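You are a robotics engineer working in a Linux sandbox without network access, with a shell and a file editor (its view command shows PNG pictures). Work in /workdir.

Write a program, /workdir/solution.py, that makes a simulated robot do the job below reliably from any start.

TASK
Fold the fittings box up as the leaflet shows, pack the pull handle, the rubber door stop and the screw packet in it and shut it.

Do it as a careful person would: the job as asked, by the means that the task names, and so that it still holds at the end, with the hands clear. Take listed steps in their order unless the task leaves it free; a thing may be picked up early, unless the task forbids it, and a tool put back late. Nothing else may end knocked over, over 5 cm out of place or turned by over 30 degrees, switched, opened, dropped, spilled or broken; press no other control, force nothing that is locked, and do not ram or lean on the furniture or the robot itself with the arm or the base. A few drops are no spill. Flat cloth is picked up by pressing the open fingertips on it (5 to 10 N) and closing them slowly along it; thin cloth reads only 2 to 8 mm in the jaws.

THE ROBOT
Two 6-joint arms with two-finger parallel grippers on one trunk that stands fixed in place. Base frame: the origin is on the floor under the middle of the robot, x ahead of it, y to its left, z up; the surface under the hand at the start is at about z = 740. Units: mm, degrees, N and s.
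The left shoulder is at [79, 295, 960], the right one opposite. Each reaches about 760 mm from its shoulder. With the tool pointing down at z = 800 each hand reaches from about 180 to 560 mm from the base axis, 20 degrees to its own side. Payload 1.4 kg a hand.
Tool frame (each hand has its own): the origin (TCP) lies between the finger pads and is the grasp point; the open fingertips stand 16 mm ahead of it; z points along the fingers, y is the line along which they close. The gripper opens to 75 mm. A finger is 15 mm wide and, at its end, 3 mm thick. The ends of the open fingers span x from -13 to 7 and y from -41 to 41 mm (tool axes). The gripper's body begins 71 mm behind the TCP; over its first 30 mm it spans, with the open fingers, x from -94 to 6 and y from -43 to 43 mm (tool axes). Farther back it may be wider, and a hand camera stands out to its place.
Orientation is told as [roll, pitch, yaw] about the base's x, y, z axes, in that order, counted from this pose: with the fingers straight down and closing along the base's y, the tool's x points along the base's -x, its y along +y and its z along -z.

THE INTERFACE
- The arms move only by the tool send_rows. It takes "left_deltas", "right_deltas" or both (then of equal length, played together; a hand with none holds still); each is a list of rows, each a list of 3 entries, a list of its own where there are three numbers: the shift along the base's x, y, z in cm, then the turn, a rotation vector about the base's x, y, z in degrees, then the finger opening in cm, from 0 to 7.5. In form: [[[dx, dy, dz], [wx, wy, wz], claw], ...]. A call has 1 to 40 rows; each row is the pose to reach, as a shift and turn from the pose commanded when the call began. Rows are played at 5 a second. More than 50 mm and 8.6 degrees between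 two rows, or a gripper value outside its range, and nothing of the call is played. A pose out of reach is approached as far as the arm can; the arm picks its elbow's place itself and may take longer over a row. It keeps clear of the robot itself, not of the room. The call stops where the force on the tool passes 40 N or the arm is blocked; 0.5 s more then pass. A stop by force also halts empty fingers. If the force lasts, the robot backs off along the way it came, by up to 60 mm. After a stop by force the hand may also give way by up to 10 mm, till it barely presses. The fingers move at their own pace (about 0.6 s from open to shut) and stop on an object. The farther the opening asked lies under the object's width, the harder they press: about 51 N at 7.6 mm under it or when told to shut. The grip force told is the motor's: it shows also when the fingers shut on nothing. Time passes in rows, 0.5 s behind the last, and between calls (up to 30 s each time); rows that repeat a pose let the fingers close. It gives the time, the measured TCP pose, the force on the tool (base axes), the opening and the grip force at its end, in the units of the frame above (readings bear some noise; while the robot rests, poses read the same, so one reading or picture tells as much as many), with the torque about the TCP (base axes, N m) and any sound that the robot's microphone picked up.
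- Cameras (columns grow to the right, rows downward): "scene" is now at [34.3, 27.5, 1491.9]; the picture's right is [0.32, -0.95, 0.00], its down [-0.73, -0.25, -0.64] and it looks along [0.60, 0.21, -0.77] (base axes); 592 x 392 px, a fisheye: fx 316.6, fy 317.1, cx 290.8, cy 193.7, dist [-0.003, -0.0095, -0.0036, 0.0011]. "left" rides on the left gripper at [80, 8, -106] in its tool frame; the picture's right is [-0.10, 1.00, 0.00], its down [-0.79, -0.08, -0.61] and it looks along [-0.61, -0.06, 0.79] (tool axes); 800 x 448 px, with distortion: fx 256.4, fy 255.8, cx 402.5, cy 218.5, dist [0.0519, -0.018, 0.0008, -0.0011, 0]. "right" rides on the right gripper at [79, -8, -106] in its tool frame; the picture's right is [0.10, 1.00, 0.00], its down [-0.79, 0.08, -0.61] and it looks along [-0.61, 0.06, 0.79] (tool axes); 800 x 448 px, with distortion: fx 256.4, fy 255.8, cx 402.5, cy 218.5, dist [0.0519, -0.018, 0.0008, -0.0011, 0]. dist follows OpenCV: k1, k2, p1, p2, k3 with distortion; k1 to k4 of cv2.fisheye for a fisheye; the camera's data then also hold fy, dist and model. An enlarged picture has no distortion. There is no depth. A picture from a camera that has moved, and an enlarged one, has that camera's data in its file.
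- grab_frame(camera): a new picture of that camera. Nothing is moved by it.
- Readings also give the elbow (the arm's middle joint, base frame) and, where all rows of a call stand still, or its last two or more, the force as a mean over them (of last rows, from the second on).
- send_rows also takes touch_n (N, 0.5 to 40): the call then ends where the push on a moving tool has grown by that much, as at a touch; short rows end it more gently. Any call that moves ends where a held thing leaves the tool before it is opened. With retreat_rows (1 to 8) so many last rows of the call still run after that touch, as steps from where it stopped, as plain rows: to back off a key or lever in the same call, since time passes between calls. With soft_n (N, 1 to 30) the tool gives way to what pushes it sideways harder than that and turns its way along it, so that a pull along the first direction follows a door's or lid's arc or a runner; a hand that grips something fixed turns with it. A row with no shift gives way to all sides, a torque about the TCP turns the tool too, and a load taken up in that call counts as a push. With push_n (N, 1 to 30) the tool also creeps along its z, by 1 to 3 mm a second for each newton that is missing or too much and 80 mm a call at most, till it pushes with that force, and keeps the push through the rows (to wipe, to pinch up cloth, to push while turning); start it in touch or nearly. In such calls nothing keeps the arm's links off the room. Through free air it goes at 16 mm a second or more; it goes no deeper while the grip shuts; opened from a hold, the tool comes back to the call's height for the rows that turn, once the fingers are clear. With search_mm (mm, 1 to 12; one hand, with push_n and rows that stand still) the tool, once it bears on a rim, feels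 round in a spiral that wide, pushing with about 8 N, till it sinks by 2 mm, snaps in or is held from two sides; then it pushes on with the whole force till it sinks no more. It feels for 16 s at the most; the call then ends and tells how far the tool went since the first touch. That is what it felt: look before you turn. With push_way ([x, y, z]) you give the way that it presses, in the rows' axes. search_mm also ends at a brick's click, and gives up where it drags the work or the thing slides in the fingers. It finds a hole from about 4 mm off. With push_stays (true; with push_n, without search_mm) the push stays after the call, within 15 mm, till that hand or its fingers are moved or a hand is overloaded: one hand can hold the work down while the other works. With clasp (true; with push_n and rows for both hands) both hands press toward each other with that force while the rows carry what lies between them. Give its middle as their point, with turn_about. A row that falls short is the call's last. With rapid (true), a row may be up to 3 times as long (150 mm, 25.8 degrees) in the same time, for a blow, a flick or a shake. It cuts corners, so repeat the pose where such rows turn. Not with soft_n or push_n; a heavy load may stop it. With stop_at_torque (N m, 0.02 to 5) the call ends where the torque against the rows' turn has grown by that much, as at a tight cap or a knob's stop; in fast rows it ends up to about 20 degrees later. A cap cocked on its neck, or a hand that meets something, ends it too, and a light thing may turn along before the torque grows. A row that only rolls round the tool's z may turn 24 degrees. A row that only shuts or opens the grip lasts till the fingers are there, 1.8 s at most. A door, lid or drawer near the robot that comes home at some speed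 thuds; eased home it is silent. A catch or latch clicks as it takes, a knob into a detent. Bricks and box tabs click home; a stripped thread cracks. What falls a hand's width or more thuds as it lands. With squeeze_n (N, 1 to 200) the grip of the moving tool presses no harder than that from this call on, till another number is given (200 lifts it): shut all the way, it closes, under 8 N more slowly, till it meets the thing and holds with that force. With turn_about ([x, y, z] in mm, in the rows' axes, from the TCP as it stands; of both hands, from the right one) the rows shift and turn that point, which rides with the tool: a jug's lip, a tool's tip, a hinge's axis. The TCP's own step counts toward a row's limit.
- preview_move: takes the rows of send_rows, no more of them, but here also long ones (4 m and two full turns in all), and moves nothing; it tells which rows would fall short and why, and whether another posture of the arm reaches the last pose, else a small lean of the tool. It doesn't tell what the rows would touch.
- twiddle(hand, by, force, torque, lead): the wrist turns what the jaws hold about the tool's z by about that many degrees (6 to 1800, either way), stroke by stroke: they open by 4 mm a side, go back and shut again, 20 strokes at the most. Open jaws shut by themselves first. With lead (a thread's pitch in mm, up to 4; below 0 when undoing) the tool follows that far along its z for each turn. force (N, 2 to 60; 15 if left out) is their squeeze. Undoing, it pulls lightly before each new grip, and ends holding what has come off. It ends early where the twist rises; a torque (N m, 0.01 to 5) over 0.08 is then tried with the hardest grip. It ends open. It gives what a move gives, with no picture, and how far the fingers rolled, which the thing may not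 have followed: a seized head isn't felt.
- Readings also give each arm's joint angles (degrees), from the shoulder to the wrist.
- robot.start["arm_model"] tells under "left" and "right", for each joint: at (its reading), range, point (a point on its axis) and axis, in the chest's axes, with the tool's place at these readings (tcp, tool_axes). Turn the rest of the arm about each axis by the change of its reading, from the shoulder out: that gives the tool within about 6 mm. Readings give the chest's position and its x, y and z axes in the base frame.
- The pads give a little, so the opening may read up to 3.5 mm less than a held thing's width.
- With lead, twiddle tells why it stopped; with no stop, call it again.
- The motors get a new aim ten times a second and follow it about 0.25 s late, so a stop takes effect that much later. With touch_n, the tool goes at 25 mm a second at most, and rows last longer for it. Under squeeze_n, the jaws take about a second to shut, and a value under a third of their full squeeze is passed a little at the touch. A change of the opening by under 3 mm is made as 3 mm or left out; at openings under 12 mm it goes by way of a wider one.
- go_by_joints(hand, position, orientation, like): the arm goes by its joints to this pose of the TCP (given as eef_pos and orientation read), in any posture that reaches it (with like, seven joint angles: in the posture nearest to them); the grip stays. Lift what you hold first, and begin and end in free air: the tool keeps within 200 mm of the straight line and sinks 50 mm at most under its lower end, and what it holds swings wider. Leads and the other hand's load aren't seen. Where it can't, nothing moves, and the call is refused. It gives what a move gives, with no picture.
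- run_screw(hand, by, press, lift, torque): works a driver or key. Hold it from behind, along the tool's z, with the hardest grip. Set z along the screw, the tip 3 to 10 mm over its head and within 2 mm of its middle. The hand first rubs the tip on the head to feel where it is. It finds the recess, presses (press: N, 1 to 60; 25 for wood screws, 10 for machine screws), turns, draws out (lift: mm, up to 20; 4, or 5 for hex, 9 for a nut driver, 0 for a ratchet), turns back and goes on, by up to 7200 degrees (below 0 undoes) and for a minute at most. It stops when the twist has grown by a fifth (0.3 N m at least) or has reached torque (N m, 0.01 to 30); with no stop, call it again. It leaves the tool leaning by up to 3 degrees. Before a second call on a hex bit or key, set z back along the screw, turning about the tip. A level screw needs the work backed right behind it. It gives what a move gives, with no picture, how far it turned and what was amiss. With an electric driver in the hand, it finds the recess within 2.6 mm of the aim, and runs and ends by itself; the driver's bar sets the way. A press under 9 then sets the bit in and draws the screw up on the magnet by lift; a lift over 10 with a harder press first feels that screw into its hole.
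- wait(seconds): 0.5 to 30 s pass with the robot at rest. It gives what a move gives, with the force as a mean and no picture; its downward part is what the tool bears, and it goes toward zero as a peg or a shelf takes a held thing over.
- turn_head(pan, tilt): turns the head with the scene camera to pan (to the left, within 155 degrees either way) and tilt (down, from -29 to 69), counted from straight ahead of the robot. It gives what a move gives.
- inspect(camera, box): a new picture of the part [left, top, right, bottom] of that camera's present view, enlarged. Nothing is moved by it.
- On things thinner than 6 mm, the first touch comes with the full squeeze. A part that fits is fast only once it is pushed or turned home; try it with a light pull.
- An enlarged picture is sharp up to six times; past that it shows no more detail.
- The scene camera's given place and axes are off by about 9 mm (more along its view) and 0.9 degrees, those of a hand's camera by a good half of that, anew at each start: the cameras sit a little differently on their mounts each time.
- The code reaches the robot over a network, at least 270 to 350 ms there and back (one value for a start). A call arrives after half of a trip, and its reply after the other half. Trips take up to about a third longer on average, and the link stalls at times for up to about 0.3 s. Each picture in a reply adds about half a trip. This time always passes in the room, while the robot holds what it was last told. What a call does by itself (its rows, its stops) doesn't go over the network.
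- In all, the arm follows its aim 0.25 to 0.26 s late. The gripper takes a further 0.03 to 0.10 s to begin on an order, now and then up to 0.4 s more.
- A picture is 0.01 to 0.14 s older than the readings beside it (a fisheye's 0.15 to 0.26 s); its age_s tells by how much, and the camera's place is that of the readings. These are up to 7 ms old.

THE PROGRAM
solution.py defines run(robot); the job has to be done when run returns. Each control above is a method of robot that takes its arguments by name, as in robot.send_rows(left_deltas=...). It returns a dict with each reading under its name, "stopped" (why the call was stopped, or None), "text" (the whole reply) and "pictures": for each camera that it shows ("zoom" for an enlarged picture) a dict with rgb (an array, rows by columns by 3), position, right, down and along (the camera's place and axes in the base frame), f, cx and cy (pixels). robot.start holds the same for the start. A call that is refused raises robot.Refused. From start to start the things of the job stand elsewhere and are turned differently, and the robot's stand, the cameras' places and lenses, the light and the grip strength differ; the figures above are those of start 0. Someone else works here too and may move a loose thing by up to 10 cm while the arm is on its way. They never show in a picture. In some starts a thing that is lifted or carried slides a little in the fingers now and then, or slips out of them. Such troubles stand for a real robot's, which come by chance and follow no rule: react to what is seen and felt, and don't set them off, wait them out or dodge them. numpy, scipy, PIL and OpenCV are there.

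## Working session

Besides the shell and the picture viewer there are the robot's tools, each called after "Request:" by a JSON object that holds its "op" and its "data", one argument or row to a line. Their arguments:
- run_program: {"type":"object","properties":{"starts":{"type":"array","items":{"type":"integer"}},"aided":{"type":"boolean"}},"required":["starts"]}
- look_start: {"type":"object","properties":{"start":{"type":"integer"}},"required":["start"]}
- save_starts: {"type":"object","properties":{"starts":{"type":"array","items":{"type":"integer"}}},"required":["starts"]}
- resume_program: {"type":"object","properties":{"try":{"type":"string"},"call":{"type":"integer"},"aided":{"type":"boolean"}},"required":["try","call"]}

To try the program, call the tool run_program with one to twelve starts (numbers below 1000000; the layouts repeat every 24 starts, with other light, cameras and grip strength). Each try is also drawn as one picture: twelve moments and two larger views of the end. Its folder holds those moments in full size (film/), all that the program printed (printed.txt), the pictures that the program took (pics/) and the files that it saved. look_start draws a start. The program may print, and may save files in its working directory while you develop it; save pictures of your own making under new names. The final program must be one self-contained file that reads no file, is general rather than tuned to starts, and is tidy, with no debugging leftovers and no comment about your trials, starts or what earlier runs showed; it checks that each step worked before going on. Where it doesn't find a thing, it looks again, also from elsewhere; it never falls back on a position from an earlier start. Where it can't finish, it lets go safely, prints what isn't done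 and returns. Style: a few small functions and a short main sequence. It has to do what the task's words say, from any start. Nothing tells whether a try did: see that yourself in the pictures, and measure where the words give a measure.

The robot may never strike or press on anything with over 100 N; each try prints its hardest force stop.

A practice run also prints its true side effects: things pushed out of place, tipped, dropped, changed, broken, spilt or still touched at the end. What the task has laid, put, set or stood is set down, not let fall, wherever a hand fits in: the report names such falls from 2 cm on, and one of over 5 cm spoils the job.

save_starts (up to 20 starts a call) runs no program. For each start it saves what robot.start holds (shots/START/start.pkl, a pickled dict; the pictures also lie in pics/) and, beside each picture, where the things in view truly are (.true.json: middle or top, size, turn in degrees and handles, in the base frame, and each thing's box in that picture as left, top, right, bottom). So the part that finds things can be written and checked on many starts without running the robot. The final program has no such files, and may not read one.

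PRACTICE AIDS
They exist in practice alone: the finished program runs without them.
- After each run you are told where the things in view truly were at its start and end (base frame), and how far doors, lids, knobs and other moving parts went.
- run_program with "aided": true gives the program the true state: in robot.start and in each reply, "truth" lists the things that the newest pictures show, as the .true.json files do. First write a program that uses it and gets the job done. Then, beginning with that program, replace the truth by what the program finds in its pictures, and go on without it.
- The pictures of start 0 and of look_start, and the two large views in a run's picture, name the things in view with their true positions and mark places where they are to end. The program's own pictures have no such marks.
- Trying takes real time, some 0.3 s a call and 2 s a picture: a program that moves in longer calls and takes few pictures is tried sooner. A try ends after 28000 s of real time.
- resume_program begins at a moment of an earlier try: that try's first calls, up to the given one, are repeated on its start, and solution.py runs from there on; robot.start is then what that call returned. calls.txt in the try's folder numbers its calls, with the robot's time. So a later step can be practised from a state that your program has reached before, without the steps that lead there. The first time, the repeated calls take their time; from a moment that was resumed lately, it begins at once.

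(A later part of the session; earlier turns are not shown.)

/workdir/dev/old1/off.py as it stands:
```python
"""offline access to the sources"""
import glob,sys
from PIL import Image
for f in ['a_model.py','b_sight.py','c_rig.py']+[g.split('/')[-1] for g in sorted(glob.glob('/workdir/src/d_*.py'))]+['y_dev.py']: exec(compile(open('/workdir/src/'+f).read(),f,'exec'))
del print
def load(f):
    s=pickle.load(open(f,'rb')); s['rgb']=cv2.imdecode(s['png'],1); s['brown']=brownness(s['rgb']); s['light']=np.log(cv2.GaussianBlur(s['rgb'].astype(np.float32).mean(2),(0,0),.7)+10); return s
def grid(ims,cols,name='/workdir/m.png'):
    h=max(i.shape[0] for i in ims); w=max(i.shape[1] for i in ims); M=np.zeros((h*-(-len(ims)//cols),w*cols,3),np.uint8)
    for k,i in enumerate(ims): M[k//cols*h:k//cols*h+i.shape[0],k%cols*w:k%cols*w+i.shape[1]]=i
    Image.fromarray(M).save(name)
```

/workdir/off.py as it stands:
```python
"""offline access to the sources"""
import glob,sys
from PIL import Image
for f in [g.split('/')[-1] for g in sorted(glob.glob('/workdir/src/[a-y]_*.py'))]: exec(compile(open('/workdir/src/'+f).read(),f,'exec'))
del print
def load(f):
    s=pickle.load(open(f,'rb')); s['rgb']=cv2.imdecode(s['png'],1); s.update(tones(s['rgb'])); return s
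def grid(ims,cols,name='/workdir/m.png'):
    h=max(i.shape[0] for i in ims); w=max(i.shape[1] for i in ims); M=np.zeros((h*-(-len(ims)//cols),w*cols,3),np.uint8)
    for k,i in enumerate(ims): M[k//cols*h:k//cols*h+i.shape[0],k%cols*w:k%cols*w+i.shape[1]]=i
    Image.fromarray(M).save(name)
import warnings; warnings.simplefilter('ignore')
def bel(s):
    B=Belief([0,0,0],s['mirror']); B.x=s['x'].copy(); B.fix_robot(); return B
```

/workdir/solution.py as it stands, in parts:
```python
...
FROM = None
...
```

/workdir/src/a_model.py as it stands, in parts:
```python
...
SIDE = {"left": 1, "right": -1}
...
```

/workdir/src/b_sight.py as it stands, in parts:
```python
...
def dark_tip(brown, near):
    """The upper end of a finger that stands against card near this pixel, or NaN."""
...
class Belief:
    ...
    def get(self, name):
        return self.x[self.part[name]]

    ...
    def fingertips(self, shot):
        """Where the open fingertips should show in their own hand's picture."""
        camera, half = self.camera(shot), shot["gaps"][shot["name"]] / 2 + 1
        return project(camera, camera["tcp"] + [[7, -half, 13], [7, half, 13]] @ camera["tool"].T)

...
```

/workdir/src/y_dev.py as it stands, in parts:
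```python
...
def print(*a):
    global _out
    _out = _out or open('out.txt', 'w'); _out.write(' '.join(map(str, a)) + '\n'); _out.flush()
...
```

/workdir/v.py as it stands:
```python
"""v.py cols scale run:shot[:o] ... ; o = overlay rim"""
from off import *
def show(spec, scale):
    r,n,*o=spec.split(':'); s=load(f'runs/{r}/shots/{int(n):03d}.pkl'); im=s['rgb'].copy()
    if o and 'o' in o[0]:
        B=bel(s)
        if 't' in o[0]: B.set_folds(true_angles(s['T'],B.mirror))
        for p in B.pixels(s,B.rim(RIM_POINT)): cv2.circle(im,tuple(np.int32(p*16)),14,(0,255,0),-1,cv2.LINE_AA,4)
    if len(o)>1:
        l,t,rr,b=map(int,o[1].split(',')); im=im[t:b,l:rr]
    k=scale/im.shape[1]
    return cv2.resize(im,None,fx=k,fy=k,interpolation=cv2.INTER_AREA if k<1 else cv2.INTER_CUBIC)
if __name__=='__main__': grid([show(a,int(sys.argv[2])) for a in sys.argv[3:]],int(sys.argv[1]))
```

Request:
{"op": "run_program", "data": {
  "starts": [1,3,5,18],
  "aided": true
}}

```text
start 1: the program ran to its end; ended at 566 s after 206 calls; force stops 0; side effects: none; picture: runs/054_start1/film.png
truly, at the start (base frame, mm): fittings box middle [489.0, -105.0, 741.0], turned 2.0 degrees; pull handle middle [587.0, 306.0, 750.0], turned -35.0 degrees; fittings box inside top [489.0, -104.0, 743.0], turned 2.0 degrees; rubber door stop middle [446.0, 262.0, 750.0], turned -62.0 degrees; screw packet middle [679.0, -95.0, 750.0], turned 38.0 degrees; hanger screw middle [470.0, 478.0, 762.0], turned 0.0 degrees; hanger screw middle [470.0, 453.0, 762.0], turned 0.0 degrees; hanger screw middle [470.0, 503.0, 762.0], turned 0.0 degrees; hanger screw middle [470.0, 528.0, 762.0], turned 0.0 degrees; screw block middle [470.0, 490.0, 750.0], turned -90.0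 degrees; hub cap middle [400.0, 660.0, 745.0], turned 0.0 degrees; electric cross screwdriver middle [584.0, 470.0, 899.0], turned -90.0 degrees; way bar (green end pushed in: it drives in; red: o middle [579.0, 470.0, 848.0], slid to 5.0 (shut -5.0, open 5.0); fittings box inner wall middle [495.0, -262.0, 741.0], turned to -0.0 degrees (shut 90.0, open 0.0); fittings box left front ear middle [367.0, -212.0, 741.0], turned to -0.0 degrees (shut 90.0, open 0.0); electric cross screwdriver shaft middle [585.0, 470.0, 795.0], turned to -0.0 degrees (shut 0.0, open 360.0)
truly, at the end (base frame, mm): fittings box middle [392.0, -88.0, 742.0], turned -2.0 degrees; pull handle middle [587.0, 306.0, 750.0], turned -35.0 degrees; fittings box inside top [392.0, -86.0, 743.0], turned -2.0 degrees; rubber door stop middle [396.0, 301.0, 750.0], turned -18.0 degrees; screw packet middle [402.0, -356.0, 750.0], turned -1.0 degrees; screw block middle [470.0, 490.0, 750.0], turned -90.0 degrees; electric cross screwdriver middle [584.0, 470.0, 899.0], turned -90.0 degrees; fittings box inner wall middle [386.0, -228.0, 765.0], turned to 68.8 degrees (shut 90.0, open 0.0); fittings box wall top middle [387.0, -217.0, 742.0], turned to 1.9 degrees (shut 90.0, open 0.0); fittings box left front ear middle [309.0, -158.0, 773.0], turned to 89.3 degrees (shut 90.0, open 0.0); tool block middle [585.0, 470.0, 775.0], turned -90.0 degrees; fittings box lid flap middle [405.0, 201.0, 742.0], turned to 0.0 degrees (shut 90.0, open 0.0); fittings box front wall middle [388.0, -189.0, 742.0], turned to 0.0 degrees (shut 90.0, open 0.0); fittings box left lid wing middle [285.0, 117.0, 742.0], turned to 0.0 degrees (shut 90.0, open 0.0); fittings box right front ear middle [469.0, -164.0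, 773.0], turned to 90.8 degrees (shut 90.0, open 0.0); nylon wheel middle [400.0, 805.0, 745.0], turned -90.0 degrees
truly, parts that move: way bar (green end pushed in: it drives in; red: o slides from -5 (shut) to 5 (open) mm: 5 at the start, 5 to 5 on the way, 5 at the end; fittings box inner wall turns from 90 (shut) to 0 (open) degrees: -0 at the start, -0 to 119.7 on the way, 68.8 at the end; fittings box left front ear turns from 90 (shut) to 0 (open) degrees: -0 at the start, -12.6 to 163.4 on the way, 89.3 at the end; electric cross screwdriver shaft turns from 0 (shut) to 360 (open) degrees: -0 at the start, -0 to -0 on the way, -0 at the end; fittings box left side turns from 90 (shut) to 0 (open) degrees: 0 at the start, 0 to 140.8 on the way, 73.5 at the end; fittings box left lid wing turns from 90 (shut) to 0 (open) degrees: 0 at the start, 0 to 0.1 on the way, 0 at the end; fittings box wall top turns from 90 (shut) to 0 (open) degrees: -0 at the start, -0 to 10.3 on the way, 1.9 at the end; fittings box lid flap turns from 90 (shut) to 0 (open) degrees: 0 at the start, 0 to 0 on the way, 0 at the end

start 3: the program ran to its end; ended at 584 s after 228 calls; force stops 0; side effects: none; picture: runs/054_start3/film.png
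truly, at the start (base frame, mm): fittings box middle [422.0, -105.0, 741.0], turned -169.0 degrees; pull handle middle [515.0, 173.0, 750.0], turned -90.0 degrees; fittings box inside top [422.0, -107.0, 743.0], turned -169.0 degrees; rubber door stop middle [348.0, 220.0, 750.0], turned -158.0 degrees; screw packet middle [745.0, -393.0, 750.0], turned 98.0 degrees; hanger screw middle [470.0, 503.0, 762.0], turned 0.0 degrees; hanger screw middle [470.0, 478.0, 762.0], turned 0.0 degrees; hanger screw middle [470.0, 528.0, 762.0], turned 0.0 degrees; hanger screw middle [470.0, 453.0, 762.0], turned 0.0 degrees; screw block middle [470.0, 490.0, 750.0], turned -90.0 degrees; hub cap middle [400.0, 605.0, 745.0], turned 0.0 degrees; electric cross screwdriver middle [584.0, 470.0, 899.0], turned -90.0 degrees; way bar (green end pushed in: it drives in; red: o middle [579.0, 470.0, 848.0], slid to 5.0 (shut -5.0, open 5.0); hub cap middle [400.0, 660.0, 745.0], turned 0.0 degrees; fittings box right side middle [298.0, -130.0, 741.0], turned to 0.0 degrees (shut 90.0, open 0.0); fittings box right back ear middle [318.0, -228.0, 741.0], turned to 0.0 degrees (shut 90.0, open 0.0)
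truly, at the end (base frame, mm): fittings box middle [394.0, 77.0, 742.0], turned -178.0 degrees; pull handle middle [513.0, 297.0, 750.0], turned 0.0 degrees; fittings box inside top [395.0, 75.0, 743.0], turned -178.0 degrees; rubber door stop middle [383.0, 367.0, 750.0], turned -68.0 degrees; screw packet middle [529.0, -442.0, 750.0], turned 92.0 degrees; hanger screw middle [470.0, 478.0, 762.0], turned 0.0 degrees; hanger screw middle [470.0, 453.0, 762.0], turned 0.0 degrees; screw block middle [470.0, 490.0, 750.0], turned -90.0 degrees; electric cross screwdriver middle [584.0, 470.0, 899.0], turned -90.0 degrees; way bar (green end pushed in: it drives in; red: o middle [579.0, 470.0, 848.0], slid to 5.0 (shut -5.0, open 5.0); fittings box wall top middle [390.0, 184.0, 784.0], turned to 28.9 degrees (shut 90.0, open 0.0); fittings box inner wall middle [391.0, 163.0, 798.0], turned to 71.3 degrees (shut 90.0, open 0.0); electric cross screwdriver shaft middle [585.0, 470.0, 795.0], turned to -0.0 degrees (shut 0.0, open 360.0); fittings box right front ear middle [312.0, 147.0, 772.0], turned to 88.8 degrees (shut 90.0, open 0.0); fittings box lid flap middle [406.0, -212.0, 742.0], turned to 0.0 degrees (shut 90.0, open 0.0); tool block middle [585.0, 470.0, 775.0], turned -90.0 degrees
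truly, parts that move: way bar (green end pushed in: it drives in; red: o slides from -5 (shut) to 5 (open) mm: 5 at the start, 5 to 5 on the way, 5 at the end; fittings box right side turns from 90 (shut) to 0 (open) degrees: 0 at the start, 0 to 142.2 on the way, 76 at the end; fittings box right back ear turns from 90 (shut) to 0 (open) degrees: 0 at the start, -15.8 to 164.4 on the way, 90.2 at the end; fittings box right lid wing turns from 90 (shut) to 0 (open) degrees: 0 at the start, 0 to 0 on the way, 0 at the end; fittings box lid flap turns from 90 (shut) to 0 (open) degrees: 0 at the start, 0 to 0 on the way, 0 at the end; fittings box lid turns from 90 (shut) to 0 (open) degrees: 0 at the start, -0.2 to 0 on the way, -0 at the end; fittings box back wall turns from 90 (shut) to 0 (open) degrees: -0 at the start, -0 to 0.2 on the way, 0.1 at the end; fittings box right front ear turns from 90 (shut) to 0 (open) degrees: -0 at the start, -15.8 to 166.7 on the way, 88.8 at the end

start 5: the program ran to its end; ended at 625 s after 252 calls; force stops 1, the hardest at 40 N; side effects: none; picture: runs/054_start5/film.png
truly, at the start (base frame, mm): fittings box middle [455.0, -45.0, 741.0], turned -22.0 degrees; pull handle middle [651.0, 240.0, 750.0], turned 128.0 degrees; fittings box inside top [456.0, -44.0, 743.0], turned -22.0 degrees; rubber door stop middle [505.0, 334.0, 750.0], turned 179.0 degrees; screw packet middle [641.0, -370.0, 750.0], turned 121.0 degrees; fittings box left front ear middle [300.0, -92.0, 741.0], turned to -0.0 degrees (shut 90.0, open 0.0); fittings box left back ear middle [377.0, 96.0, 741.0], turned to 0.0 degrees (shut 90.0, open 0.0); fittings box front wall middle [417.0, -139.0, 741.0], turned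 to -0.0 degrees (shut 90.0, open 0.0); fittings box wall top middle [406.0, -165.0, 741.0], turned to -0.0 degrees (shut 90.0, open 0.0); fittings box left side middle [338.0, 3.0, 741.0], turned to 0.0 degrees (shut 90.0, open 0.0); fittings box inner wall middle [396.0, -190.0, 741.0], turned to -0.0 degrees (shut 90.0, open 0.0); fittings box left lid wing middle [424.0, 184.0, 741.0], turned to 0.0 degrees (shut 90.0, open 0.0); fittings box back wall middle [494.0, 48.0, 741.0], turned to -0.0 degrees (shut 90.0, open 0.0); fittings box lid middle [530.0, 137.0, 741.0], turned to 0.0 degrees (shut 90.0, open 0.0); fittings box right front ear middle [533.0, -188.0, 741.0], turned to -0.0 degrees (shut 90.0, open 0.0); fittings box right side middle [572.0, -93.0, 741.0], turned to 0.0 degrees (shut 90.0, open 0.0)
truly, at the end (base frame, mm): fittings box middle [390.0, -95.0, 742.0], turned -4.0 degrees; pull handle middle [382.0, 290.0, 750.0], turned 180.0 degrees; fittings box inside top [390.0, -93.0, 743.0], turned -4.0 degrees; rubber door stop middle [505.0, 334.0, 750.0], turned 179.0 degrees; screw packet middle [408.0, -348.0, 750.0], turned 179.0 degrees; screw block middle [470.0, 490.0, 750.0], turned -90.0 degrees; electric cross screwdriver middle [584.0, 470.0, 899.0], turned -90.0 degrees; way bar (green end pushed in: it drives in; red: o middle [579.0, 470.0, 848.0], slid to 5.0 (shut -5.0, open 5.0); fittings box wall top middle [383.0, -203.0, 783.0], turned to 26.3 degrees (shut 90.0, open 0.0); fittings box inner wall middle [384.0, -187.0, 804.0], turned to 56.2 degrees (shut 90.0, open 0.0); electric cross screwdriver shaft middle [585.0, 470.0, 795.0], turned to -0.0 degrees (shut 0.0, open 360.0); fittings box left front ear middle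 [304.0, -161.0, 774.0], turned to 93.7 degrees (shut 90.0, open 0.0); tool block middle [585.0, 470.0, 775.0], turned -90.0 degrees; fittings box front wall middle [384.0, -187.0, 761.0], turned to 51.5 degrees (shut 90.0, open 0.0); fittings box lid flap middle [408.0, 193.0, 742.0], turned to 0.1 degrees (shut 90.0, open 0.0); fittings box right front ear middle [465.0, -173.0, 773.0], turned to 90.3 degrees (shut 90.0, open 0.0)
truly, parts that move: fittings box left front ear turns from 90 (shut) to 0 (open) degrees: -0 at the start, -12.1 to 171.2 on the way, 93.7 at the end; fittings box left back ear turns from 90 (shut) to 0 (open) degrees: 0 at the start, -12 to 172 on the way, 95.3 at the end; fittings box front wall turns from 90 (shut) to 0 (open) degrees: -0 at the start, -0.1 to 93.5 on the way, 51.5 at the end; fittings box wall top turns from 90 (shut) to 0 (open) degrees: -0 at the start, -0 to 59.9 on the way, 26.3 at the end; fittings box left side turns from 90 (shut) to 0 (open) degrees: 0 at the start, 0 to 140.5 on the way, 71.9 at the end; fittings box inner wall turns from 90 (shut) to 0 (open) degrees: -0 at the start, -0 to 122.7 on the way, 56.2 at the end; fittings box left lid wing turns from 90 (shut) to 0 (open) degrees: 0 at the start, 0 to 0.1 on the way, 0.1 at the end; fittings box back wall turns from 90 (shut) to 0 (open) degrees: -0 at the start, -6.8 to 0.2 on the way, 0.1 at the end

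start 18: the program ran to its end; ended at 452 s after 163 calls; force stops 0; side effects: none; picture: runs/054_start18/film.png
truly, at the start (base frame, mm): fittings box middle [418.0, 125.0, 741.0], turned 176.0 degrees; pull handle middle [531.0, 391.0, 750.0], turned -100.0 degrees; fittings box inside top [417.0, 123.0, 743.0], turned 176.0 degrees; rubber door stop middle [724.0, 457.0, 750.0], turned -167.0 degrees; screw packet middle [626.0, -102.0, 750.0], turned 10.0 degrees; fittings box right lid wing middle [288.0, -67.0, 741.0], turned to 0.0 degrees (shut 90.0, open 0.0); fittings box right back ear middle [285.0, 33.0, 741.0], turned to 0.0 degrees (shut 90.0, open 0.0); fittings box lid middle [404.0, -72.0, 741.0], turned to 0.0 degrees (shut 90.0, open 0.0); fittings box back wall middle [410.0, 24.0, 741.0], turned to -0.0 degrees (shut 90.0, open 0.0); fittings box right side middle [292.0, 133.0, 741.0], turned to 0.0 degrees (shut 90.0, open 0.0); fittings box lid flap middle [397.0, -163.0, 741.0], turned to 0.0 degrees (shut 90.0, open 0.0); hanger screw middle [420.0, 553.0, 762.0], turned 0.0 degrees; hanger screw middle [420.0, 578.0, 762.0], turned 0.0 degrees; hanger screw middle [420.0, 603.0, 762.0], turned 0.0 degrees; screw block middle [420.0, 590.0, 750.0], turned -90.0 degrees; hanger screw middle [420.0, 628.0, 762.0], turned 0.0 degrees
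truly, at the end (base frame, mm): fittings box middle [411.0, 86.0, 742.0], turned -179.0 degrees; pull handle middle [531.0, 391.0, 750.0], turned -100.0 degrees; fittings box inside top [411.0, 84.0, 743.0], turned -179.0 degrees; rubber door stop middle [404.0, 352.0, 750.0], turned 145.0 degrees; screw packet middle [408.0, -302.0, 750.0], turned 0.0 degrees; electric cross screwdriver middle [534.0, 570.0, 899.0], turned -90.0 degrees; screw block middle [420.0, 590.0, 750.0], turned -90.0 degrees; tool block middle [535.0, 570.0, 775.0], turned -90.0 degrees; fittings box right front ear middle [294.0, 187.0, 761.0], turned to 0.1 degrees (shut 90.0, open 0.0); fittings box inner wall middle [409.0, 242.0, 742.0], turned to -0.0 degrees (shut 90.0, open 0.0); fittings box wall top middle [410.0, 215.0, 742.0], turned to -0.0 degrees (shut 90.0, open 0.0); fittings box lid flap middle [414.0, -203.0, 742.0], turned to 0.0 degrees (shut 90.0, open 0.0); fittings box front wall middle [410.0, 187.0, 742.0], turned to 0.1 degrees (shut 90.0, open 0.0); fittings box right lid wing middle [297.0, -116.0, 742.0], turned to 0.0 degrees (shut 90.0, open 0.0)
truly, parts that move: fittings box right lid wing turns from 90 (shut) to 0 (open) degrees: 0 at the start, 0 to 0 on the way, 0 at the end; fittings box right back ear turns from 90 (shut) to 0 (open) degrees: 0 at the start, 0 to 0 on the way, 0 at the end; fittings box lid turns from 90 (shut) to 0 (open) degrees: 0 at the start, -0.1 to 0 on the way, -0 at the end; fittings box back wall turns from 90 (shut) to 0 (open) degrees: -0 at the start, -0 to 0.1 on the way, 0 at the end; fittings box right side turns from 90 (shut) to 0 (open) degrees: 0 at the start, 0 to 55.4 on the way, 53.7 at the end; fittings box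 lid flap turns from 90 (shut) to 0 (open) degrees: 0 at the start, 0 to 0 on the way, 0 at the end; way bar (green end pushed in: it drives in; red: o slides from -5 (shut) to 5 (open) mm: 5 at the start, 5 to 5 on the way, 5 at the end; fittings box right front ear turns from 90 (shut) to 0 (open) degrees: -0 at the start, -0 to 0.1 on the way, 0.1 at the end
```

```bash
cd /workdir && cat > last.sh <<'EOF'
#!/bin/sh
# [MAX=chars] [FROM=step] last.sh [regex] [width] [run]
cd /workdir; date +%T; n=${3:-$(ls runs | tail -1 | cut -c1-3)}; for d in runs/${n}*; do echo "== $d"; (grep -hE "^(NOTE|FAILED|CLOSE)" $d/out.txt | sed -n "0,/xxxx/p" >/dev/null; sed -n "/${FROM:-.}/,\$p" $d/out.txt; tail -2 $d/printed.txt) | grep -v -e nanvar -e RuntimeWarn | cut -c1-${2:-200} | grep -E "${1:-^[^0-9]}" | sed -E 's/ err \[.*//; s/ fit (0\.[789].|1.00)//; s/CHECKPOINT/@/; s/=//g; s/^ *T [0-9]+ +\| saw *$//; s/^ *T //' | grep . | tr -s ' ' | tr '\n' ';' | head -c ${MAX:-2600}; echo; done
EOF
FROM="POINT place_box" ./last.sh
```

```text
15:54:54
== runs/054_start1
@ place_box 69 t165;83 fs136 ffe-3 fbe-3 x392 yaw-2 ;86 fs73 fbe-1 | saw fs72;93 ffe-1 ns141 nfe-13 nbe-13 y-88 ;96 ns75 nbe-0 | saw ns74;@ fold_sides 97 t250;100 nfe-0 | saw ;101 | saw nbe-2;104 ns70 nbe50 ;109 ns88 nbe164 ;112 ns71 nbe91 | saw ns70 nbe90;113 | saw fbe0;116 fs71 fbe111 ;121 fs89 fbe166 ;124 fs71 fbe91 | saw fs72 fbe90;@ fold_back_ears 125 t321;129 | saw nfe0;132 nfe111 ;137 ns86 nfe163 ;140 ns74 nfe89 | saw ns72 nfe92;141 | saw ffe0;144 ffe109 ;149 fs89 ffe165 ;152 fs71 | saw fs72 ffe92;@ fold_front_ears 153 t392;FAILED 176 a panel's edge could not be lifted ;180 top2 inner61 ffe91 | saw ;183 | saw fit 0.62;FAILED 203 a panel's edge could not be lifted ;GAVE UP a panel's edge could not be lifted;
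== runs/054_start18
@ place_box 67 t168;93 fs29 x408 yaw0 ;96 | saw fs42(29);100 fs142 ffe-16 fbe-16 ;103 fs79 fbe-5 | saw fs78;122 ffe-5 ns41 ;125 x410 | saw ns40;128 ns44 ;131 | saw ns42;134 ;137 | saw ns42;FAILED 137 the near side does not stay up ;143 y85 | saw ;146 ns54 ;149 | saw ns52;152 ;155 | saw ns52;158 ;161 | saw ns52;FAILED 161 the near side does not stay up ;GAVE UP the near side does not stay up;
== runs/054_start3
@ place_box 83 t204;97 fs138 ffe-7 fbe-7 ;100 fs74 fbe-1 y78 | saw fs74;107 ffe-1 ns142 nfe-16 nbe-16 ;110 ns76 nbe-3 | saw ns74;@ fold_sides 111 t288;114 nfe-3 | saw ;115 | saw nbe-4;118 ns70 nbe100 ;123 ns87 nbe164 ;126 ns72 nbe90 | saw ns70 nbe88;127 | saw fbe2;130 fs72 fbe112 ;135 fs85 fbe165 ;138 fs73 fbe92 | saw fs74 fbe90;@ fold_back_ears 139 t358;142 x391 | saw ;143 | saw nfe-4;146 nfe115 ;151 ns83 nfe167 ;154 ns73 nfe93 y80 | saw ns72 nfe94;155 | saw ffe-2;158 ffe114 ;163 fs85 ffe166 ;166 fs72 | saw fs72 ffe90;@ fold_front_ears 167 t429;170 ffe90 | saw ;183 front92 top26 inner66 fs80 ffe107 ns80 nfe108 x393 ;186 front51 top12 inner34 fs75 ffe90 ns76 nfe93 | saw front48 top30(12) inner20(34);189 front92 top17 inner67 fs78 ffe100 ns78 nfe99 ;192 top20 inner76 fs81 ns80 ;203 front52 top30 inner71 fs75 ffe87 ns76 nfe88 x395 y78 | saw front52 top60(30) inner40(71);FAILED 203 the front wall's tabs are not in their slots ;212 front89 inner70 fs88 ffe134 ns87 nfe130 ;215 front91 top29 inner74 fs92 ffe138 ns91 nfe107 ;226 front52 inner71 fs75 ffe90 ns76 nfe89 | saw front52 top60(29) inner40(71);FAILED 226 the front wall's tabs are not in their slots ;GAVE UP the front wall's tabs are not in their slots;
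== runs/054_start5
@ place_box 83 t198;86 x385 y-85 | saw ;95 fs138 ffe-6 fbe-25 ;98 fs78 fbe-10 | saw fs78;105 ffe-1 ns140 nfe-12 nbe-12 ;108 ns76 nbe-0 | saw ns74;@ fold_sides 109 t270;112 nfe-0 | saw ;113 | saw nbe-2;116 back-7 lid5 ns102 nbe35 x387 y-88 yaw-6 tilt2 ;121 back0 lid-0 ns81 nbe12 tilt0 ;124 ns76 | saw ns74 nbe12;127 ns73 nbe127 ;132 ns86 nbe168 ;135 ns73 nbe96 | saw ns70 nbe92(96);136 | saw fbe-8;139 fs81 fbe125 x384 y-86 yaw-3 ;144 fs87 fbe169 ;147 fs73 fbe93 | saw fs78(73) fbe92;@ fold_back_ears 148 t369;151 y-88 | saw ;152 | saw nfe-2;155 nfe114 ;160 ns80 nfe171 ;163 ns73 nfe94 | saw ns72 nfe98(94);164 | saw ffe-2;167 fs75 ffe111 ;172 fs88 ffe165 ;175 fs75 ffe90 | saw fs80(75) ffe90 fit 0.62;@ fold_front_ears 176 t439;200 front92 top47 inner46 fs84 ffe111 ns84 nfe114 x386 y-91 ;203 front51 top24 inner22 fs78 ffe90 ns76 nfe94 | saw front52 top30(24) inner20 fit 0.66;206 front92 top34 inner58 fs81 ffe98 ns81 nfe104 ;209 front88 top37 inner64 ffe94 ns83 nfe100 ;NOTE 219 ['stopped in row 6 (left hand): the force on the tool passed its limit at 40 N (the readings are from after the stop); the commanded pose is now the measured one'];CLIP 224 right [ -1.9 -7.7 103.9 86.6 -2.9 0. ];FAILED 226 the box did not stay where it was pinned ;LOOKFAIL the box did not stay where it was pinned;227 front47 top33 inner70 ffe88 ns76 nfe87 | saw ;230 fs78 x389 y-95 | saw ;233 front33 top46 inner82 fs90 ffe90 ns89 nfe92 ;236 front61 top27 inner74 fs72 ns71 nfe94 ;NOTE 246 ['stopped in row 7 (right hand): the held thing left the tool; the commanded pose is now the measured one'];CLIP 250 right [ -1. -7.7 103.9 86.6 -0.6 0.6];FAILED 252 the box did not stay where it was pinned ;LOOKFAIL the box did not stay where it was pinned;GAVE UP the box did not stay where it was pinned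;
```

```bash
cd /workdir && cat > seg.sh <<'EOF'
#!/bin/sh
# seg.sh run from to
awk -v a=$2 -v b=$3 '{n=($1=="T"||$1=="NOTE"||$1=="CLIP"||$1=="CLOSE")?$2:$1} n+0>=a&&n+0<=b' /workdir/runs/$1/out.txt | sed -E 's/ err \[.*//; s/ f=0 0 0//' | cut -c1-130; echo
EOF
chmod +x seg.sh; ./seg.sh 054_start18 70 77; ./seg.sh 054_start18 88 93;  ./seg.sh 054_start18 104 107; ./seg.sh 054_start18 116 128; ./seg.sh 054_start1 157 164; ./seg.sh 054_start3 171 194; ./seg.sh 054_start5 180 209 | grep -v "121 [14]"
```

```text
   T 70  | saw  fit 0.97
71 l at=94 -50 13 o=270 -2 20 d=4 1 13 F=-1 1 -2 g=64
72 l at=94 -50 3 o=270 -2 20 d=-2 -2 -4 f=-4 0 -23 F=-3 0 -21 g=46
73 l at=98 -50 3 o=279 45 22 d=-28 -9 -16 f=0 0 -14 F=2 1 -12 g=2
74 l at=94 -50 48 o=270 0 20 d=6 0 14 F=8 2 1 g=64
75 l at=94 -50 13 o=270 -1 20 d=4 0 12 F=-1 -1 -2 g=64
76 l at=94 -50 3 o=270 -1 20 d=-7 -5 -4 f=-4 0 -23 F=-3 0 -21 g=50
77 l at=98 -50 3 o=279 45 22 d=-27 -9 -17 f=0 0 -14 F=1 0 -12 g=0

88 l at=94 -50 3 o=270 0 20 d=-11 -3 -4 f=-4 0 -23 F=-4 0 -22 g=51
89 l at=98 -50 3 o=279 45 22 d=-9 -1 0 f=0 0 -14 F=-1 0 -14 g=40
90 l at=94 -50 48 o=270 0 20 d=5 -1 13 F=9 0 0 g=64
91 l at=157 -50 8 o=270 -2 20 d=1 -2 8 F=2 2 -1 g=70
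92 l at=71 -50 22 o=270 0 20 d=-49 -15 -15 f=-4 0 -6 F=-5 -1 2 g=70
   T 93 fs=29 x=408 yaw=0 

104 l at=-94 -50 13 o=270 2 5 d=2 -2 12 F=0 0 -4 g=64
105 l at=-94 -50 3 o=270 2 5 d=0 -8 -1 f=4 0 -23 F=3 0 -15 g=50
106 l at=-98 -50 3 o=268 -47 6 d=15 -3 -17 f=0 0 -14 F=6 3 -7 g=0
107 l at=-94 -50 48 o=270 0 5 d=4 -2 12 F=-3 -1 1 g=64

116 l at=-94 -50 13 o=270 2 5 d=3 -1 12 F=0 0 -2 g=64
117 l at=-94 -50 3 o=270 2 5 d=0 -6 -1 f=4 0 -23 F=1 0 -16 g=50
118 l at=-98 -50 3 o=268 -47 6 d=-4 -6 1 f=0 0 -14 F=8 2 -10 g=36
119 l at=-94 -50 48 o=270 0 5 d=4 -1 12 F=-4 -2 1 g=64
120 l at=-157 -50 8 o=270 2 5 d=2 0 13 F=0 0 -2 g=70
121 l at=-71 -50 22 o=270 0 5 d=30 12 7 f=4 0 -6 F=4 1 0 g=70
   T 122 ffe=-5 ns=41 
123 l at=-123 -50 94 o=270 0 5 d=6 1 14 F=0 1 3 g=70
124 l at=0 -205 115 o=270 0 0 d=6 1 15 F=5 -1 0 g=70
   T 125 x=410 | saw ns=40 fit 0.96
126 l at=-157 -50 8 o=270 2 5 d=4 -1 14 F=-1 0 -2 g=70
127 l at=-71 -50 22 o=270 0 5 d=31 8 8 f=4 0 -6 F=3 2 -2 g=70
   T 128 ns=44 

157 r at=-25 -121 13 o=180 0 2 d=0 2 1 F=-1 0 -2 g=65
158 r at=-25 -121 3 o=180 0 2 d=-2 3 -2 f=0 4 -23 F=-1 -1 -24 g=53
159 r at=-25 -125 3 o=180 0 -38 d=-7 10 -6 f=0 1 -15 F=7 2 -14 g=28
160 r at=-25 -121 48 o=180 0 0 d=1 0 0 F=-4 -2 2 g=65
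161 r at=-25 -121 13 o=180 0 1 d=0 0 1 F=0 -1 -3 g=65
162 r at=-25 -121 3 o=180 0 1 d=-4 3 -2 f=0 4 -23 F=2 5 -28 g=55
163 r at=-25 -125 3 o=180 0 -38 d=-4 -4 3 f=0 1 -15 F=4 5 -17 g=36
164 r at=-25 -121 48 o=180 0 0 d=0 0 0 F=-5 -1 2 g=66

171 l at=-25 -121 13 o=180 0 2 d=-2 2 0 F=0 0 -3 g=66
172 l at=-25 -121 3 o=180 0 2 d=-4 1 -5 f=0 4 -23 F=1 1 -30 g=57
173 l at=-25 -125 3 o=180 0 -38 d=-4 -7 1 f=0 1 -15 F=8 7 -17 g=36
174 l at=-25 -121 48 o=180 0 0 d=0 -1 0 F=-4 -1 1 g=65
175 l at=-25 -121 13 o=180 0 1 d=-1 0 0 F=0 0 -2 g=65
176 l at=-25 -121 3 o=180 0 1 d=-3 2 -5 f=0 4 -23 F=0 4 -25 g=58
177 l at=-25 -125 3 o=180 0 -38 d=-3 -4 1 f=0 1 -15 F=7 5 -17 g=38
178 l at=-25 -121 48 o=180 0 0 d=0 -1 0 F=-4 -1 0 g=65
179 l at=-20 -188 2 o=180 0 35 d=-2 -1 0 F=0 0 -1 g=70
180 l at=-20 -48 38 o=180 0 0 d=2 3 20 f=0 -2 -3 F=0 -5 -16 g=70
181 l at=-20 -48 38 o=180 0 0 d=2 3 18 f=0 -3 -6 F=1 -5 -18 g=70
182 l at=-20 -48 38 o=180 0 0 d=1 1 13 f=0 -5 -9 F=-1 -7 -19 g=70
   T 183 front=92 top=26 inner=66 fs=80 ffe=107 ns=80 nfe=108 x=393 
184 l at=-20 -68 145 o=180 0 0 d=5 -6 2 F=0 1 2 g=70
185 l at=0 -205 115 o=180 0 0 d=-2 1 -2 F=-1 -1 -1 g=70
   T 186 front=51 top=12 inner=34 fs=75 ffe=90 ns=76 nfe=93 | saw front=48 top=30(12) inner=20(34) fit 0.86
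187 l at=-10 -127 68 o=180 0 0 d=0 1 0 F=0 0 -2 g=62
188 l at=-10 -43 37 o=180 0 0 d=1 5 20 f=0 -1 -2 F=0 0 -14 g=62
   T 189 front=92 top=17 inner=67 fs=78 ffe=100 ns=78 nfe=99 
190 l at=-10 -62 32 o=180 0 0 d=2 2 18 f=0 0 -2 F=4 0 -12 g=46
191 l at=-10 -71 13 o=180 0 0 d=2 11 35 F=-1 -3 -15 g=36
   T 192 top=20 inner=76 fs=81 ns=80 
193 l at=-10 -72 13 o=180 0 0 d=0 0 33 F=3 3 -21 g=10
194 l at=-9 -72 13 o=180 0 -10 d=1 0 33 f=0 0 -6 F=2 2 -23 g=11

181 r at=-25 -121 3 o=180 0 2 d=-3 1 -2 f=0 4 -23 F=1 1 -32 g=59
182 r at=-25 -125 3 o=180 0 -38 d=-8 10 -9 f=0 1 -15 F=8 3 -15 g=19
185 r at=-25 -121 3 o=180 0 1 d=-1 2 -2 f=0 4 -23 F=0 5 -28 g=57
186 r at=-25 -125 3 o=180 0 -38 d=-11 12 -5 f=0 1 -15 F=9 3 -17 g=29
189 r at=-25 -121 3 o=180 0 3 d=-2 1 -2 f=0 4 -23 F=0 1 -31 g=58
190 r at=-25 -125 3 o=180 0 -38 d=-14 10 -7 f=0 1 -15 F=9 1 -17 g=25
193 r at=-25 -121 3 o=180 0 2 d=-3 2 -2 f=0 4 -23 F=1 0 -29 g=59
194 r at=-25 -125 3 o=180 0 -38 d=-5 -2 1 f=0 1 -15 F=3 4 -16 g=46
196 r at=-20 -188 2 o=180 0 35 d=0 0 0 F=0 0 -2 g=70
197 r at=-20 -48 38 o=180 0 0 d=2 4 20 f=0 -2 -3 F=0 -5 -17 g=70
198 r at=-20 -48 38 o=180 0 0 d=2 4 19 f=0 -3 -6 F=2 -4 -16 g=70
199 r at=-20 -48 38 o=180 0 0 d=2 3 15 f=0 -5 -9 F=1 -5 -20 g=70
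   T 200 front=92 top=47 inner=46 fs=84 ffe=111 ns=84 nfe=114 x=386 y=-91 
201 r at=-20 -68 145 o=180 0 0 d=4 -4 2 F=0 0 3 g=70
202 r at=0 -205 115 o=180 0 0 d=0 1 -1 F=-1 -1 -3 g=70
   T 203 front=51 top=24 inner=22 fs=78 ffe=90 ns=76 nfe=94 | saw front=52 top=30(24) inner=20 fit 0.66
204 r at=-10 -126 69 o=180 0 0 d=-1 0 -1 F=0 1 -1 g=62
205 r at=-10 -43 37 o=180 0 0 d=1 6 17 f=0 -1 -2 F=-1 -1 -12 g=62
   T 206 front=92 top=34 inner=58 fs=81 ffe=98 ns=81 nfe=104 
207 r at=-10 -62 32 o=180 0 0 d=2 2 19 f=0 0 -2 F=4 4 -14 g=46
208 r at=-10 -71 13 o=180 0 0 d=3 10 37 F=-2 -3 -16 g=35
   T 209 front=88 top=37 inner=64 ffe=94 ns=83 nfe=100 
```

```bash
cd /workdir && python3 v.py 3 500 054_start18:93:n:200,100,620,400 054_start18:128:n:200,100,620,400 054_start5:116:n:200,100,620,400 054_start3:183:n:200,100,620,400 054_start3:192:n:200,100,620,400 054_start3:215:n:200,100,620,400
```

```text
(no output)
```

View /workdir/m.png

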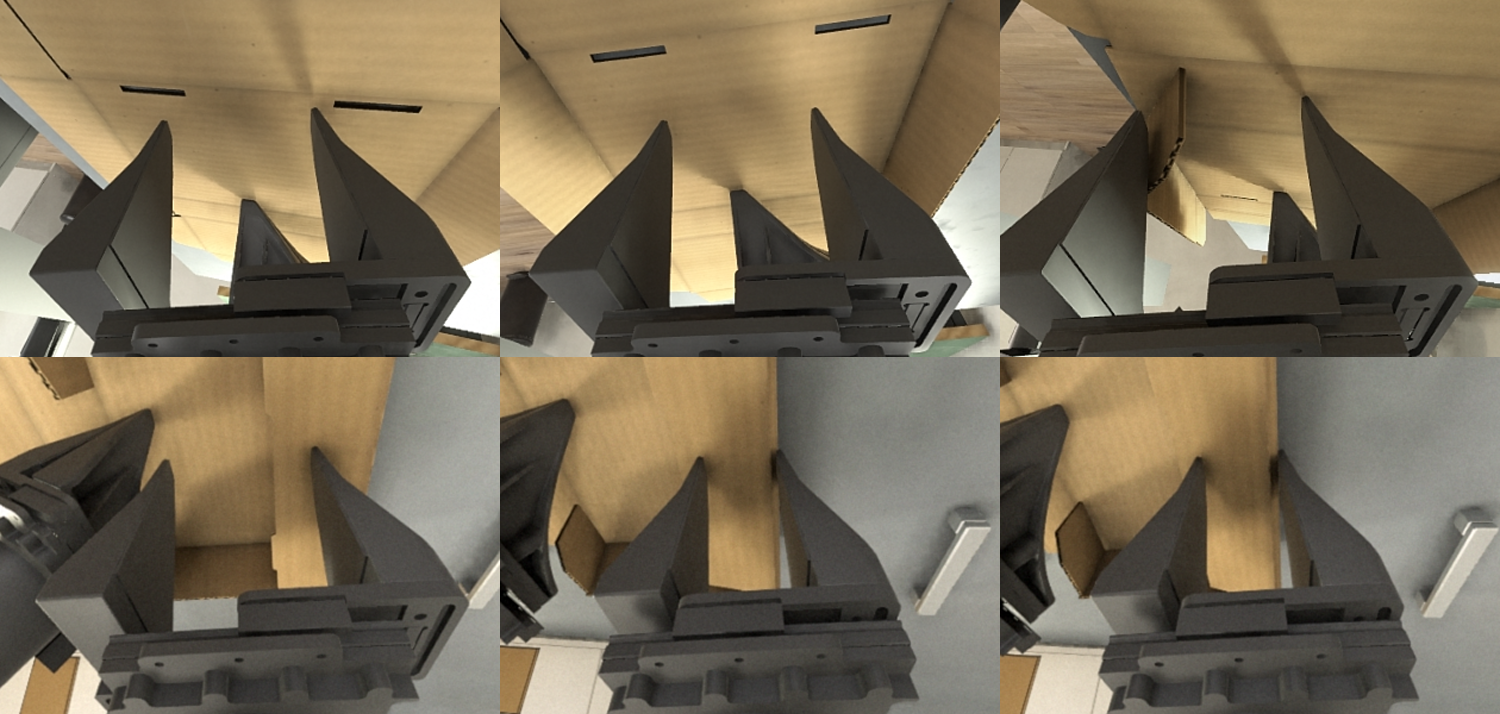

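```bash
cd /workdir && grep -n NOTE runs/054_start18/out.txt | cut -c1-400; ./seg.sh 054_start18 30 39 ; ./seg.sh 054_start18 58 66 | grep " l "; ./seg.sh 054_start5 114 116; ./seg.sh 054_start5 125 127; ./seg.sh 054_start1 102 104;  ./seg.sh 054_start3 116 118; sed -n 33,38p runs/054_start18/calls.txt | cut -c1-250
```

```text
26:NOTE 33 ['stopped in row 10 (left hand): the arm was blocked (hand on something outside); the commanded pose is now the measured one']
30 l at=253 -317 62 o=131 33 -38 d=1 0 1 F=6 -2 -1 g=75
32 l at=284 -360 8 o=131 33 -38 d=21 -6 45 F=8 -2 -7 g=68
NOTE 33 ['stopped in row 10 (left hand): the arm was blocked (hand on something outside); the commanded pose is now the measured o
33 l at=284 -360 8 o=131 33 -38 d=-5 1 -14 F=-5 1 -1 g=36
34 l at=253 -317 62 o=131 33 -38 d=8 -2 16 F=-9 2 1 g=36
35 l at=-36 -226 56 o=176 35 -2 d=2 -2 10 F=0 -1 -2 g=36
36 l at=-36 -226 1 o=176 35 -2 d=4 -1 12 F=0 0 -2 g=36
37 l at=-36 -226 1 o=176 35 -2 d=5 -2 12 F=-1 0 -2 g=51
38 l at=-36 -226 85 o=176 35 -2 d=8 -2 13 F=0 0 3 g=51
39 l at=-182 -334 250 o=176 0 0 d=5 -7 13 F=3 -3 2 g=51

58 l at=-41 -45 23 o=176 0 0 d=2 0 13 F=0 0 -2 g=0
59 l at=-56 -3 3 o=176 0 0 d=-4 7 3 f=-1 4 -6 F=2 2 -2 g=0
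60 l at=-56 -3 93 o=176 0 0 d=9 -2 14 F=0 -1 3 g=0
61 l at=-182 -334 250 o=176 0 0 d=7 -3 13 F=3 -3 3 g=0
63 l at=-38 -45 23 o=177 0 0 d=2 0 13 F=0 0 -2 g=0
64 l at=-53 -38 3 o=177 0 0 d=-15 -3 2 f=-4 2 -6 F=-4 -1 2 g=0
65 l at=-53 -38 93 o=177 0 0 d=9 -3 12 F=0 0 2 g=0
66 l at=-178 -371 250 o=177 0 0 d=8 -2 12 F=2 -3 3 g=0
114 l at=-133 103 10 o=90 1 -36 d=-7 3 4 F=1 -4 -10 g=72
115 l at=-59 63 29 o=90 -5 -36 d=-22 44 -1 f=0 -1 0 F=8 -14 -11 g=73
   T 116 back=-7 lid=5 ns=102 nbe=35 x=387 y=-88 yaw=-6 tilt=2 

125 l at=-129 98 10 o=90 1 -36 d=-9 1 5 F=2 -4 -9 g=72
126 l at=-65 65 29 o=90 -5 -36 d=-1 -1 2 f=0 -1 0 F=4 -3 0 g=72
   T 127 ns=73 nbe=127 

102 l at=-133 103 10 o=90 1 -36 d=-2 0 -1 F=-2 0 -2 g=72
103 l at=-59 63 29 o=90 -5 -36 d=-2 -5 3 f=0 -1 0 F=5 -3 -1 g=72
   T 104 ns=70 nbe=50 

116 r at=-133 103 10 o=90 1 -36 d=-3 0 0 F=-1 0 -2 g=72
117 r at=-59 63 29 o=90 -5 -36 d=7 -6 4 f=0 -1 0 F=2 -3 -1 g=72
   T 118 ns=70 nbe=100 

33 78.7 s send_rows
34 80.8 s send_rows
35 86.0 s send_rows
36 88.3 s send_rows
37 90.1 s send_rows
38 92.3 s send_rows
```

```bash
cd /workdir && for r in runs/054*; do echo $r; grep -E "at=-[0-9]+ -?[0-9]+ 3 o=180 0 -?[0-9]+ .*f=0 0 -" $r/out.txt | cut -c1-90; done; cat > t8.py <<'EOF'
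from off import *
ims=[]
for r in sorted(glob.glob(f'runs/{sys.argv[1]}*')):
    S=[load(f) for f in sorted(glob.glob(f'{r}/shots/*.pkl'))[:16]]
    B=bel(S[2]); E=bel(S[-1]); print(r,'scene',E.get('scene mount'))
    for h in SIDE:
        shots=[s for s in S if s['name']==h]
        found=np.array([[dark_tip(s['brown'],n) for n in B.fingertips(s)] for s in shots])
        print(' ',h,np.isfinite(found).all((1,2)).sum(),(np.nanmedian(found,0)-B.fingertips(shots[0])).ravel(),'left',(np.nanmedian(found,0)-E.fingertips(shots[0])).ravel(),E.get(h+' mount'),E.get(h+' offset'))
        if 'start5' in r or 'start18' in r:
            s=shots[0]; im=cv2.resize(s['rgb'],None,fx=3,fy=3,interpolation=cv2.INTER_CUBIC)
            for p in E.fingertips(s): cv2.circle(im,tuple(np.int32(p*3+1)),3,(0,255,0),-1)
            for p in found.reshape(-1,2):
                if np.isfinite(p).all(): cv2.circle(im,tuple(np.int32(p*3+1)),2,(255,0,0),-1)
            ims.append(im[450:700,800:1560])
ims.append(cv2.resize(load('runs/054_start18/shots/031.pkl')['rgb'],None,fx=.95,fy=.95)[20:270])
grid(ims,2)
EOF
python3 t8.py 054
```

```text
runs/054_start1
71 l at=-15 55 3 o=180 0 -38 d=-6 4 -4 f=0 0 -22 F=3 -3 -24 g=0
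99 r at=-15 -28 3 o=180 0 30 d=-3 -1 -1 f=0 0 -14 F=-1 1 -17 g=0
127 l at=-15 55 3 o=180 0 -38 d=-7 2 -3 f=0 0 -14 F=1 0 -18 g=0
155 l at=-25 48 3 o=180 0 -30 d=-7 6 -5 f=0 0 -22 F=1 0 -24 g=0
182 l at=-25 48 3 o=180 0 -30 d=-6 4 -3 f=0 0 -22 F=3 -1 -23 g=0
runs/054_start18
69 r at=-15 55 3 o=180 0 -38 d=-5 4 -6 f=0 0 -22 F=3 1 -25 g=0
142 r at=-15 55 3 o=180 0 -38 d=-6 3 -5 f=0 0 -22 F=0 -2 -24 g=0
runs/054_start3
85 r at=-15 55 3 o=180 0 -38 d=-3 4 -1 f=0 0 -22 F=4 -1 -26 g=0
113 l at=-15 -28 3 o=180 0 30 d=-3 -5 -5 f=0 0 -14 F=0 2 -18 g=0
141 r at=-15 55 3 o=180 0 -38 d=-2 1 0 f=0 0 -14 F=4 -3 -18 g=0
169 r at=-25 48 3 o=180 0 -30 d=-4 4 -3 f=0 0 -22 F=2 0 -26 g=0
208 r at=-25 48 3 o=180 0 -30 d=-5 4 -3 f=0 0 -22 F=2 -1 -27 g=0
runs/054_start5
85 l at=-15 55 3 o=180 0 -38 d=-6 -1 4 f=0 0 -22 F=6 -3 -28 g=0
111 r at=-15 -28 3 o=180 0 30 d=-3 -4 -2 f=0 0 -14 F=0 1 -18 g=0
150 l at=-15 55 3 o=180 0 -38 d=-3 -1 8 f=0 0 -14 F=1 0 -21 g=0
178 l at=-25 48 3 o=180 0 -30 d=-10 3 2 f=0 0 -22 F=1 -2 -29 g=0
220 l at=-25 48 3 o=180 0 -30 d=-1 6 2 f=0 0 -22 F=3 -8 -32 g=0
229 l at=-25 48 3 o=180 0 -30 d=-11 2 2 f=0 0 -22 F=6 -5 -32 g=0
runs/054_start1 scene [ 0.5  7.9 -1.5  0.8 -0.9 -0.9]
  left 3 [-5.  -6.7  7.7 -9.3] left [-0.3  0.2  0.  -0.2] [-0.6  2.3 11.  -0.2 -0.   0.3] [ 0.6  0.6  0.1  1.1 -0.5 -1.8]
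  right 5 [ -7.1 -16.7   8.6 -14.1] left [-0.3 -0.2  0.3  0. ] [-0.3  5.7 13.4 -0.1 -0.  -0.2] [ 0.2 -0.1  0.4 -1.  -1.3 -2.6]
runs/054_start18 scene [ -4.8  22.5 -15.2   0.3  -0.1  -0.2]
  left 4 [ 1.3  3.  -5.3  4.1] left [-0.1 -0.1 -0.  -0. ] [ 2.  -2.  -6.6 -0.3 -0.3 -0.1] [ 0.7  1.1 -0.2  2.4  1.7  0.6]
  right 4 [ 1.6 -0.3  2.2  0.9] left [ 0.  -0.1  0.   0.2] [-1.4 -0.9  0.7 -0.3  0.2 -0.3] [-1.2  0.2  0.5  1.9 -1.6 -0.4]
runs/054_start3 scene [ 4.4 -6.6 14.2  0.9  0.4  0.1]
  left 4 [  4.6 -11.3  -2.7 -11.4] left [ 0.1  0.   0.2 -0.1] [-1.   5.8 -7.8 -0.6  0.2  0.2] [-1.2 -0.1  0.6 -1.9 -3.   2.2]
  right 4 [3.4 2.8 2.7 3.1] left [ 0.   0.  -0.   0.2] [-1.6 -2.1 -0.5 -0.3  0.  -0.1] [ 0.3 -0.1  0.1 -0.9  1.   2.2]
runs/054_start5 scene [ -2.4 -11.    5.    0.3   0.6  -1.6]
  left 2 [-17.3  -5.3 -14.   -5.7] left [ -1.1   0.6 -20.5   1.6] [ 1.3  2.5 19.1  0.6  0.4 -0.2] [ 1.8 -2.   1.3 -1.8  2.   2.9]
  right 5 [9.9 3.2 8.1 3.6] left [-0.2 -0.2  0.2  0.4] [-5.1 -1.7 -1.8 -0.   0.1 -0.1] [ 0.4 -0.9  0.7 -3.5  1.8 -1.9]
```

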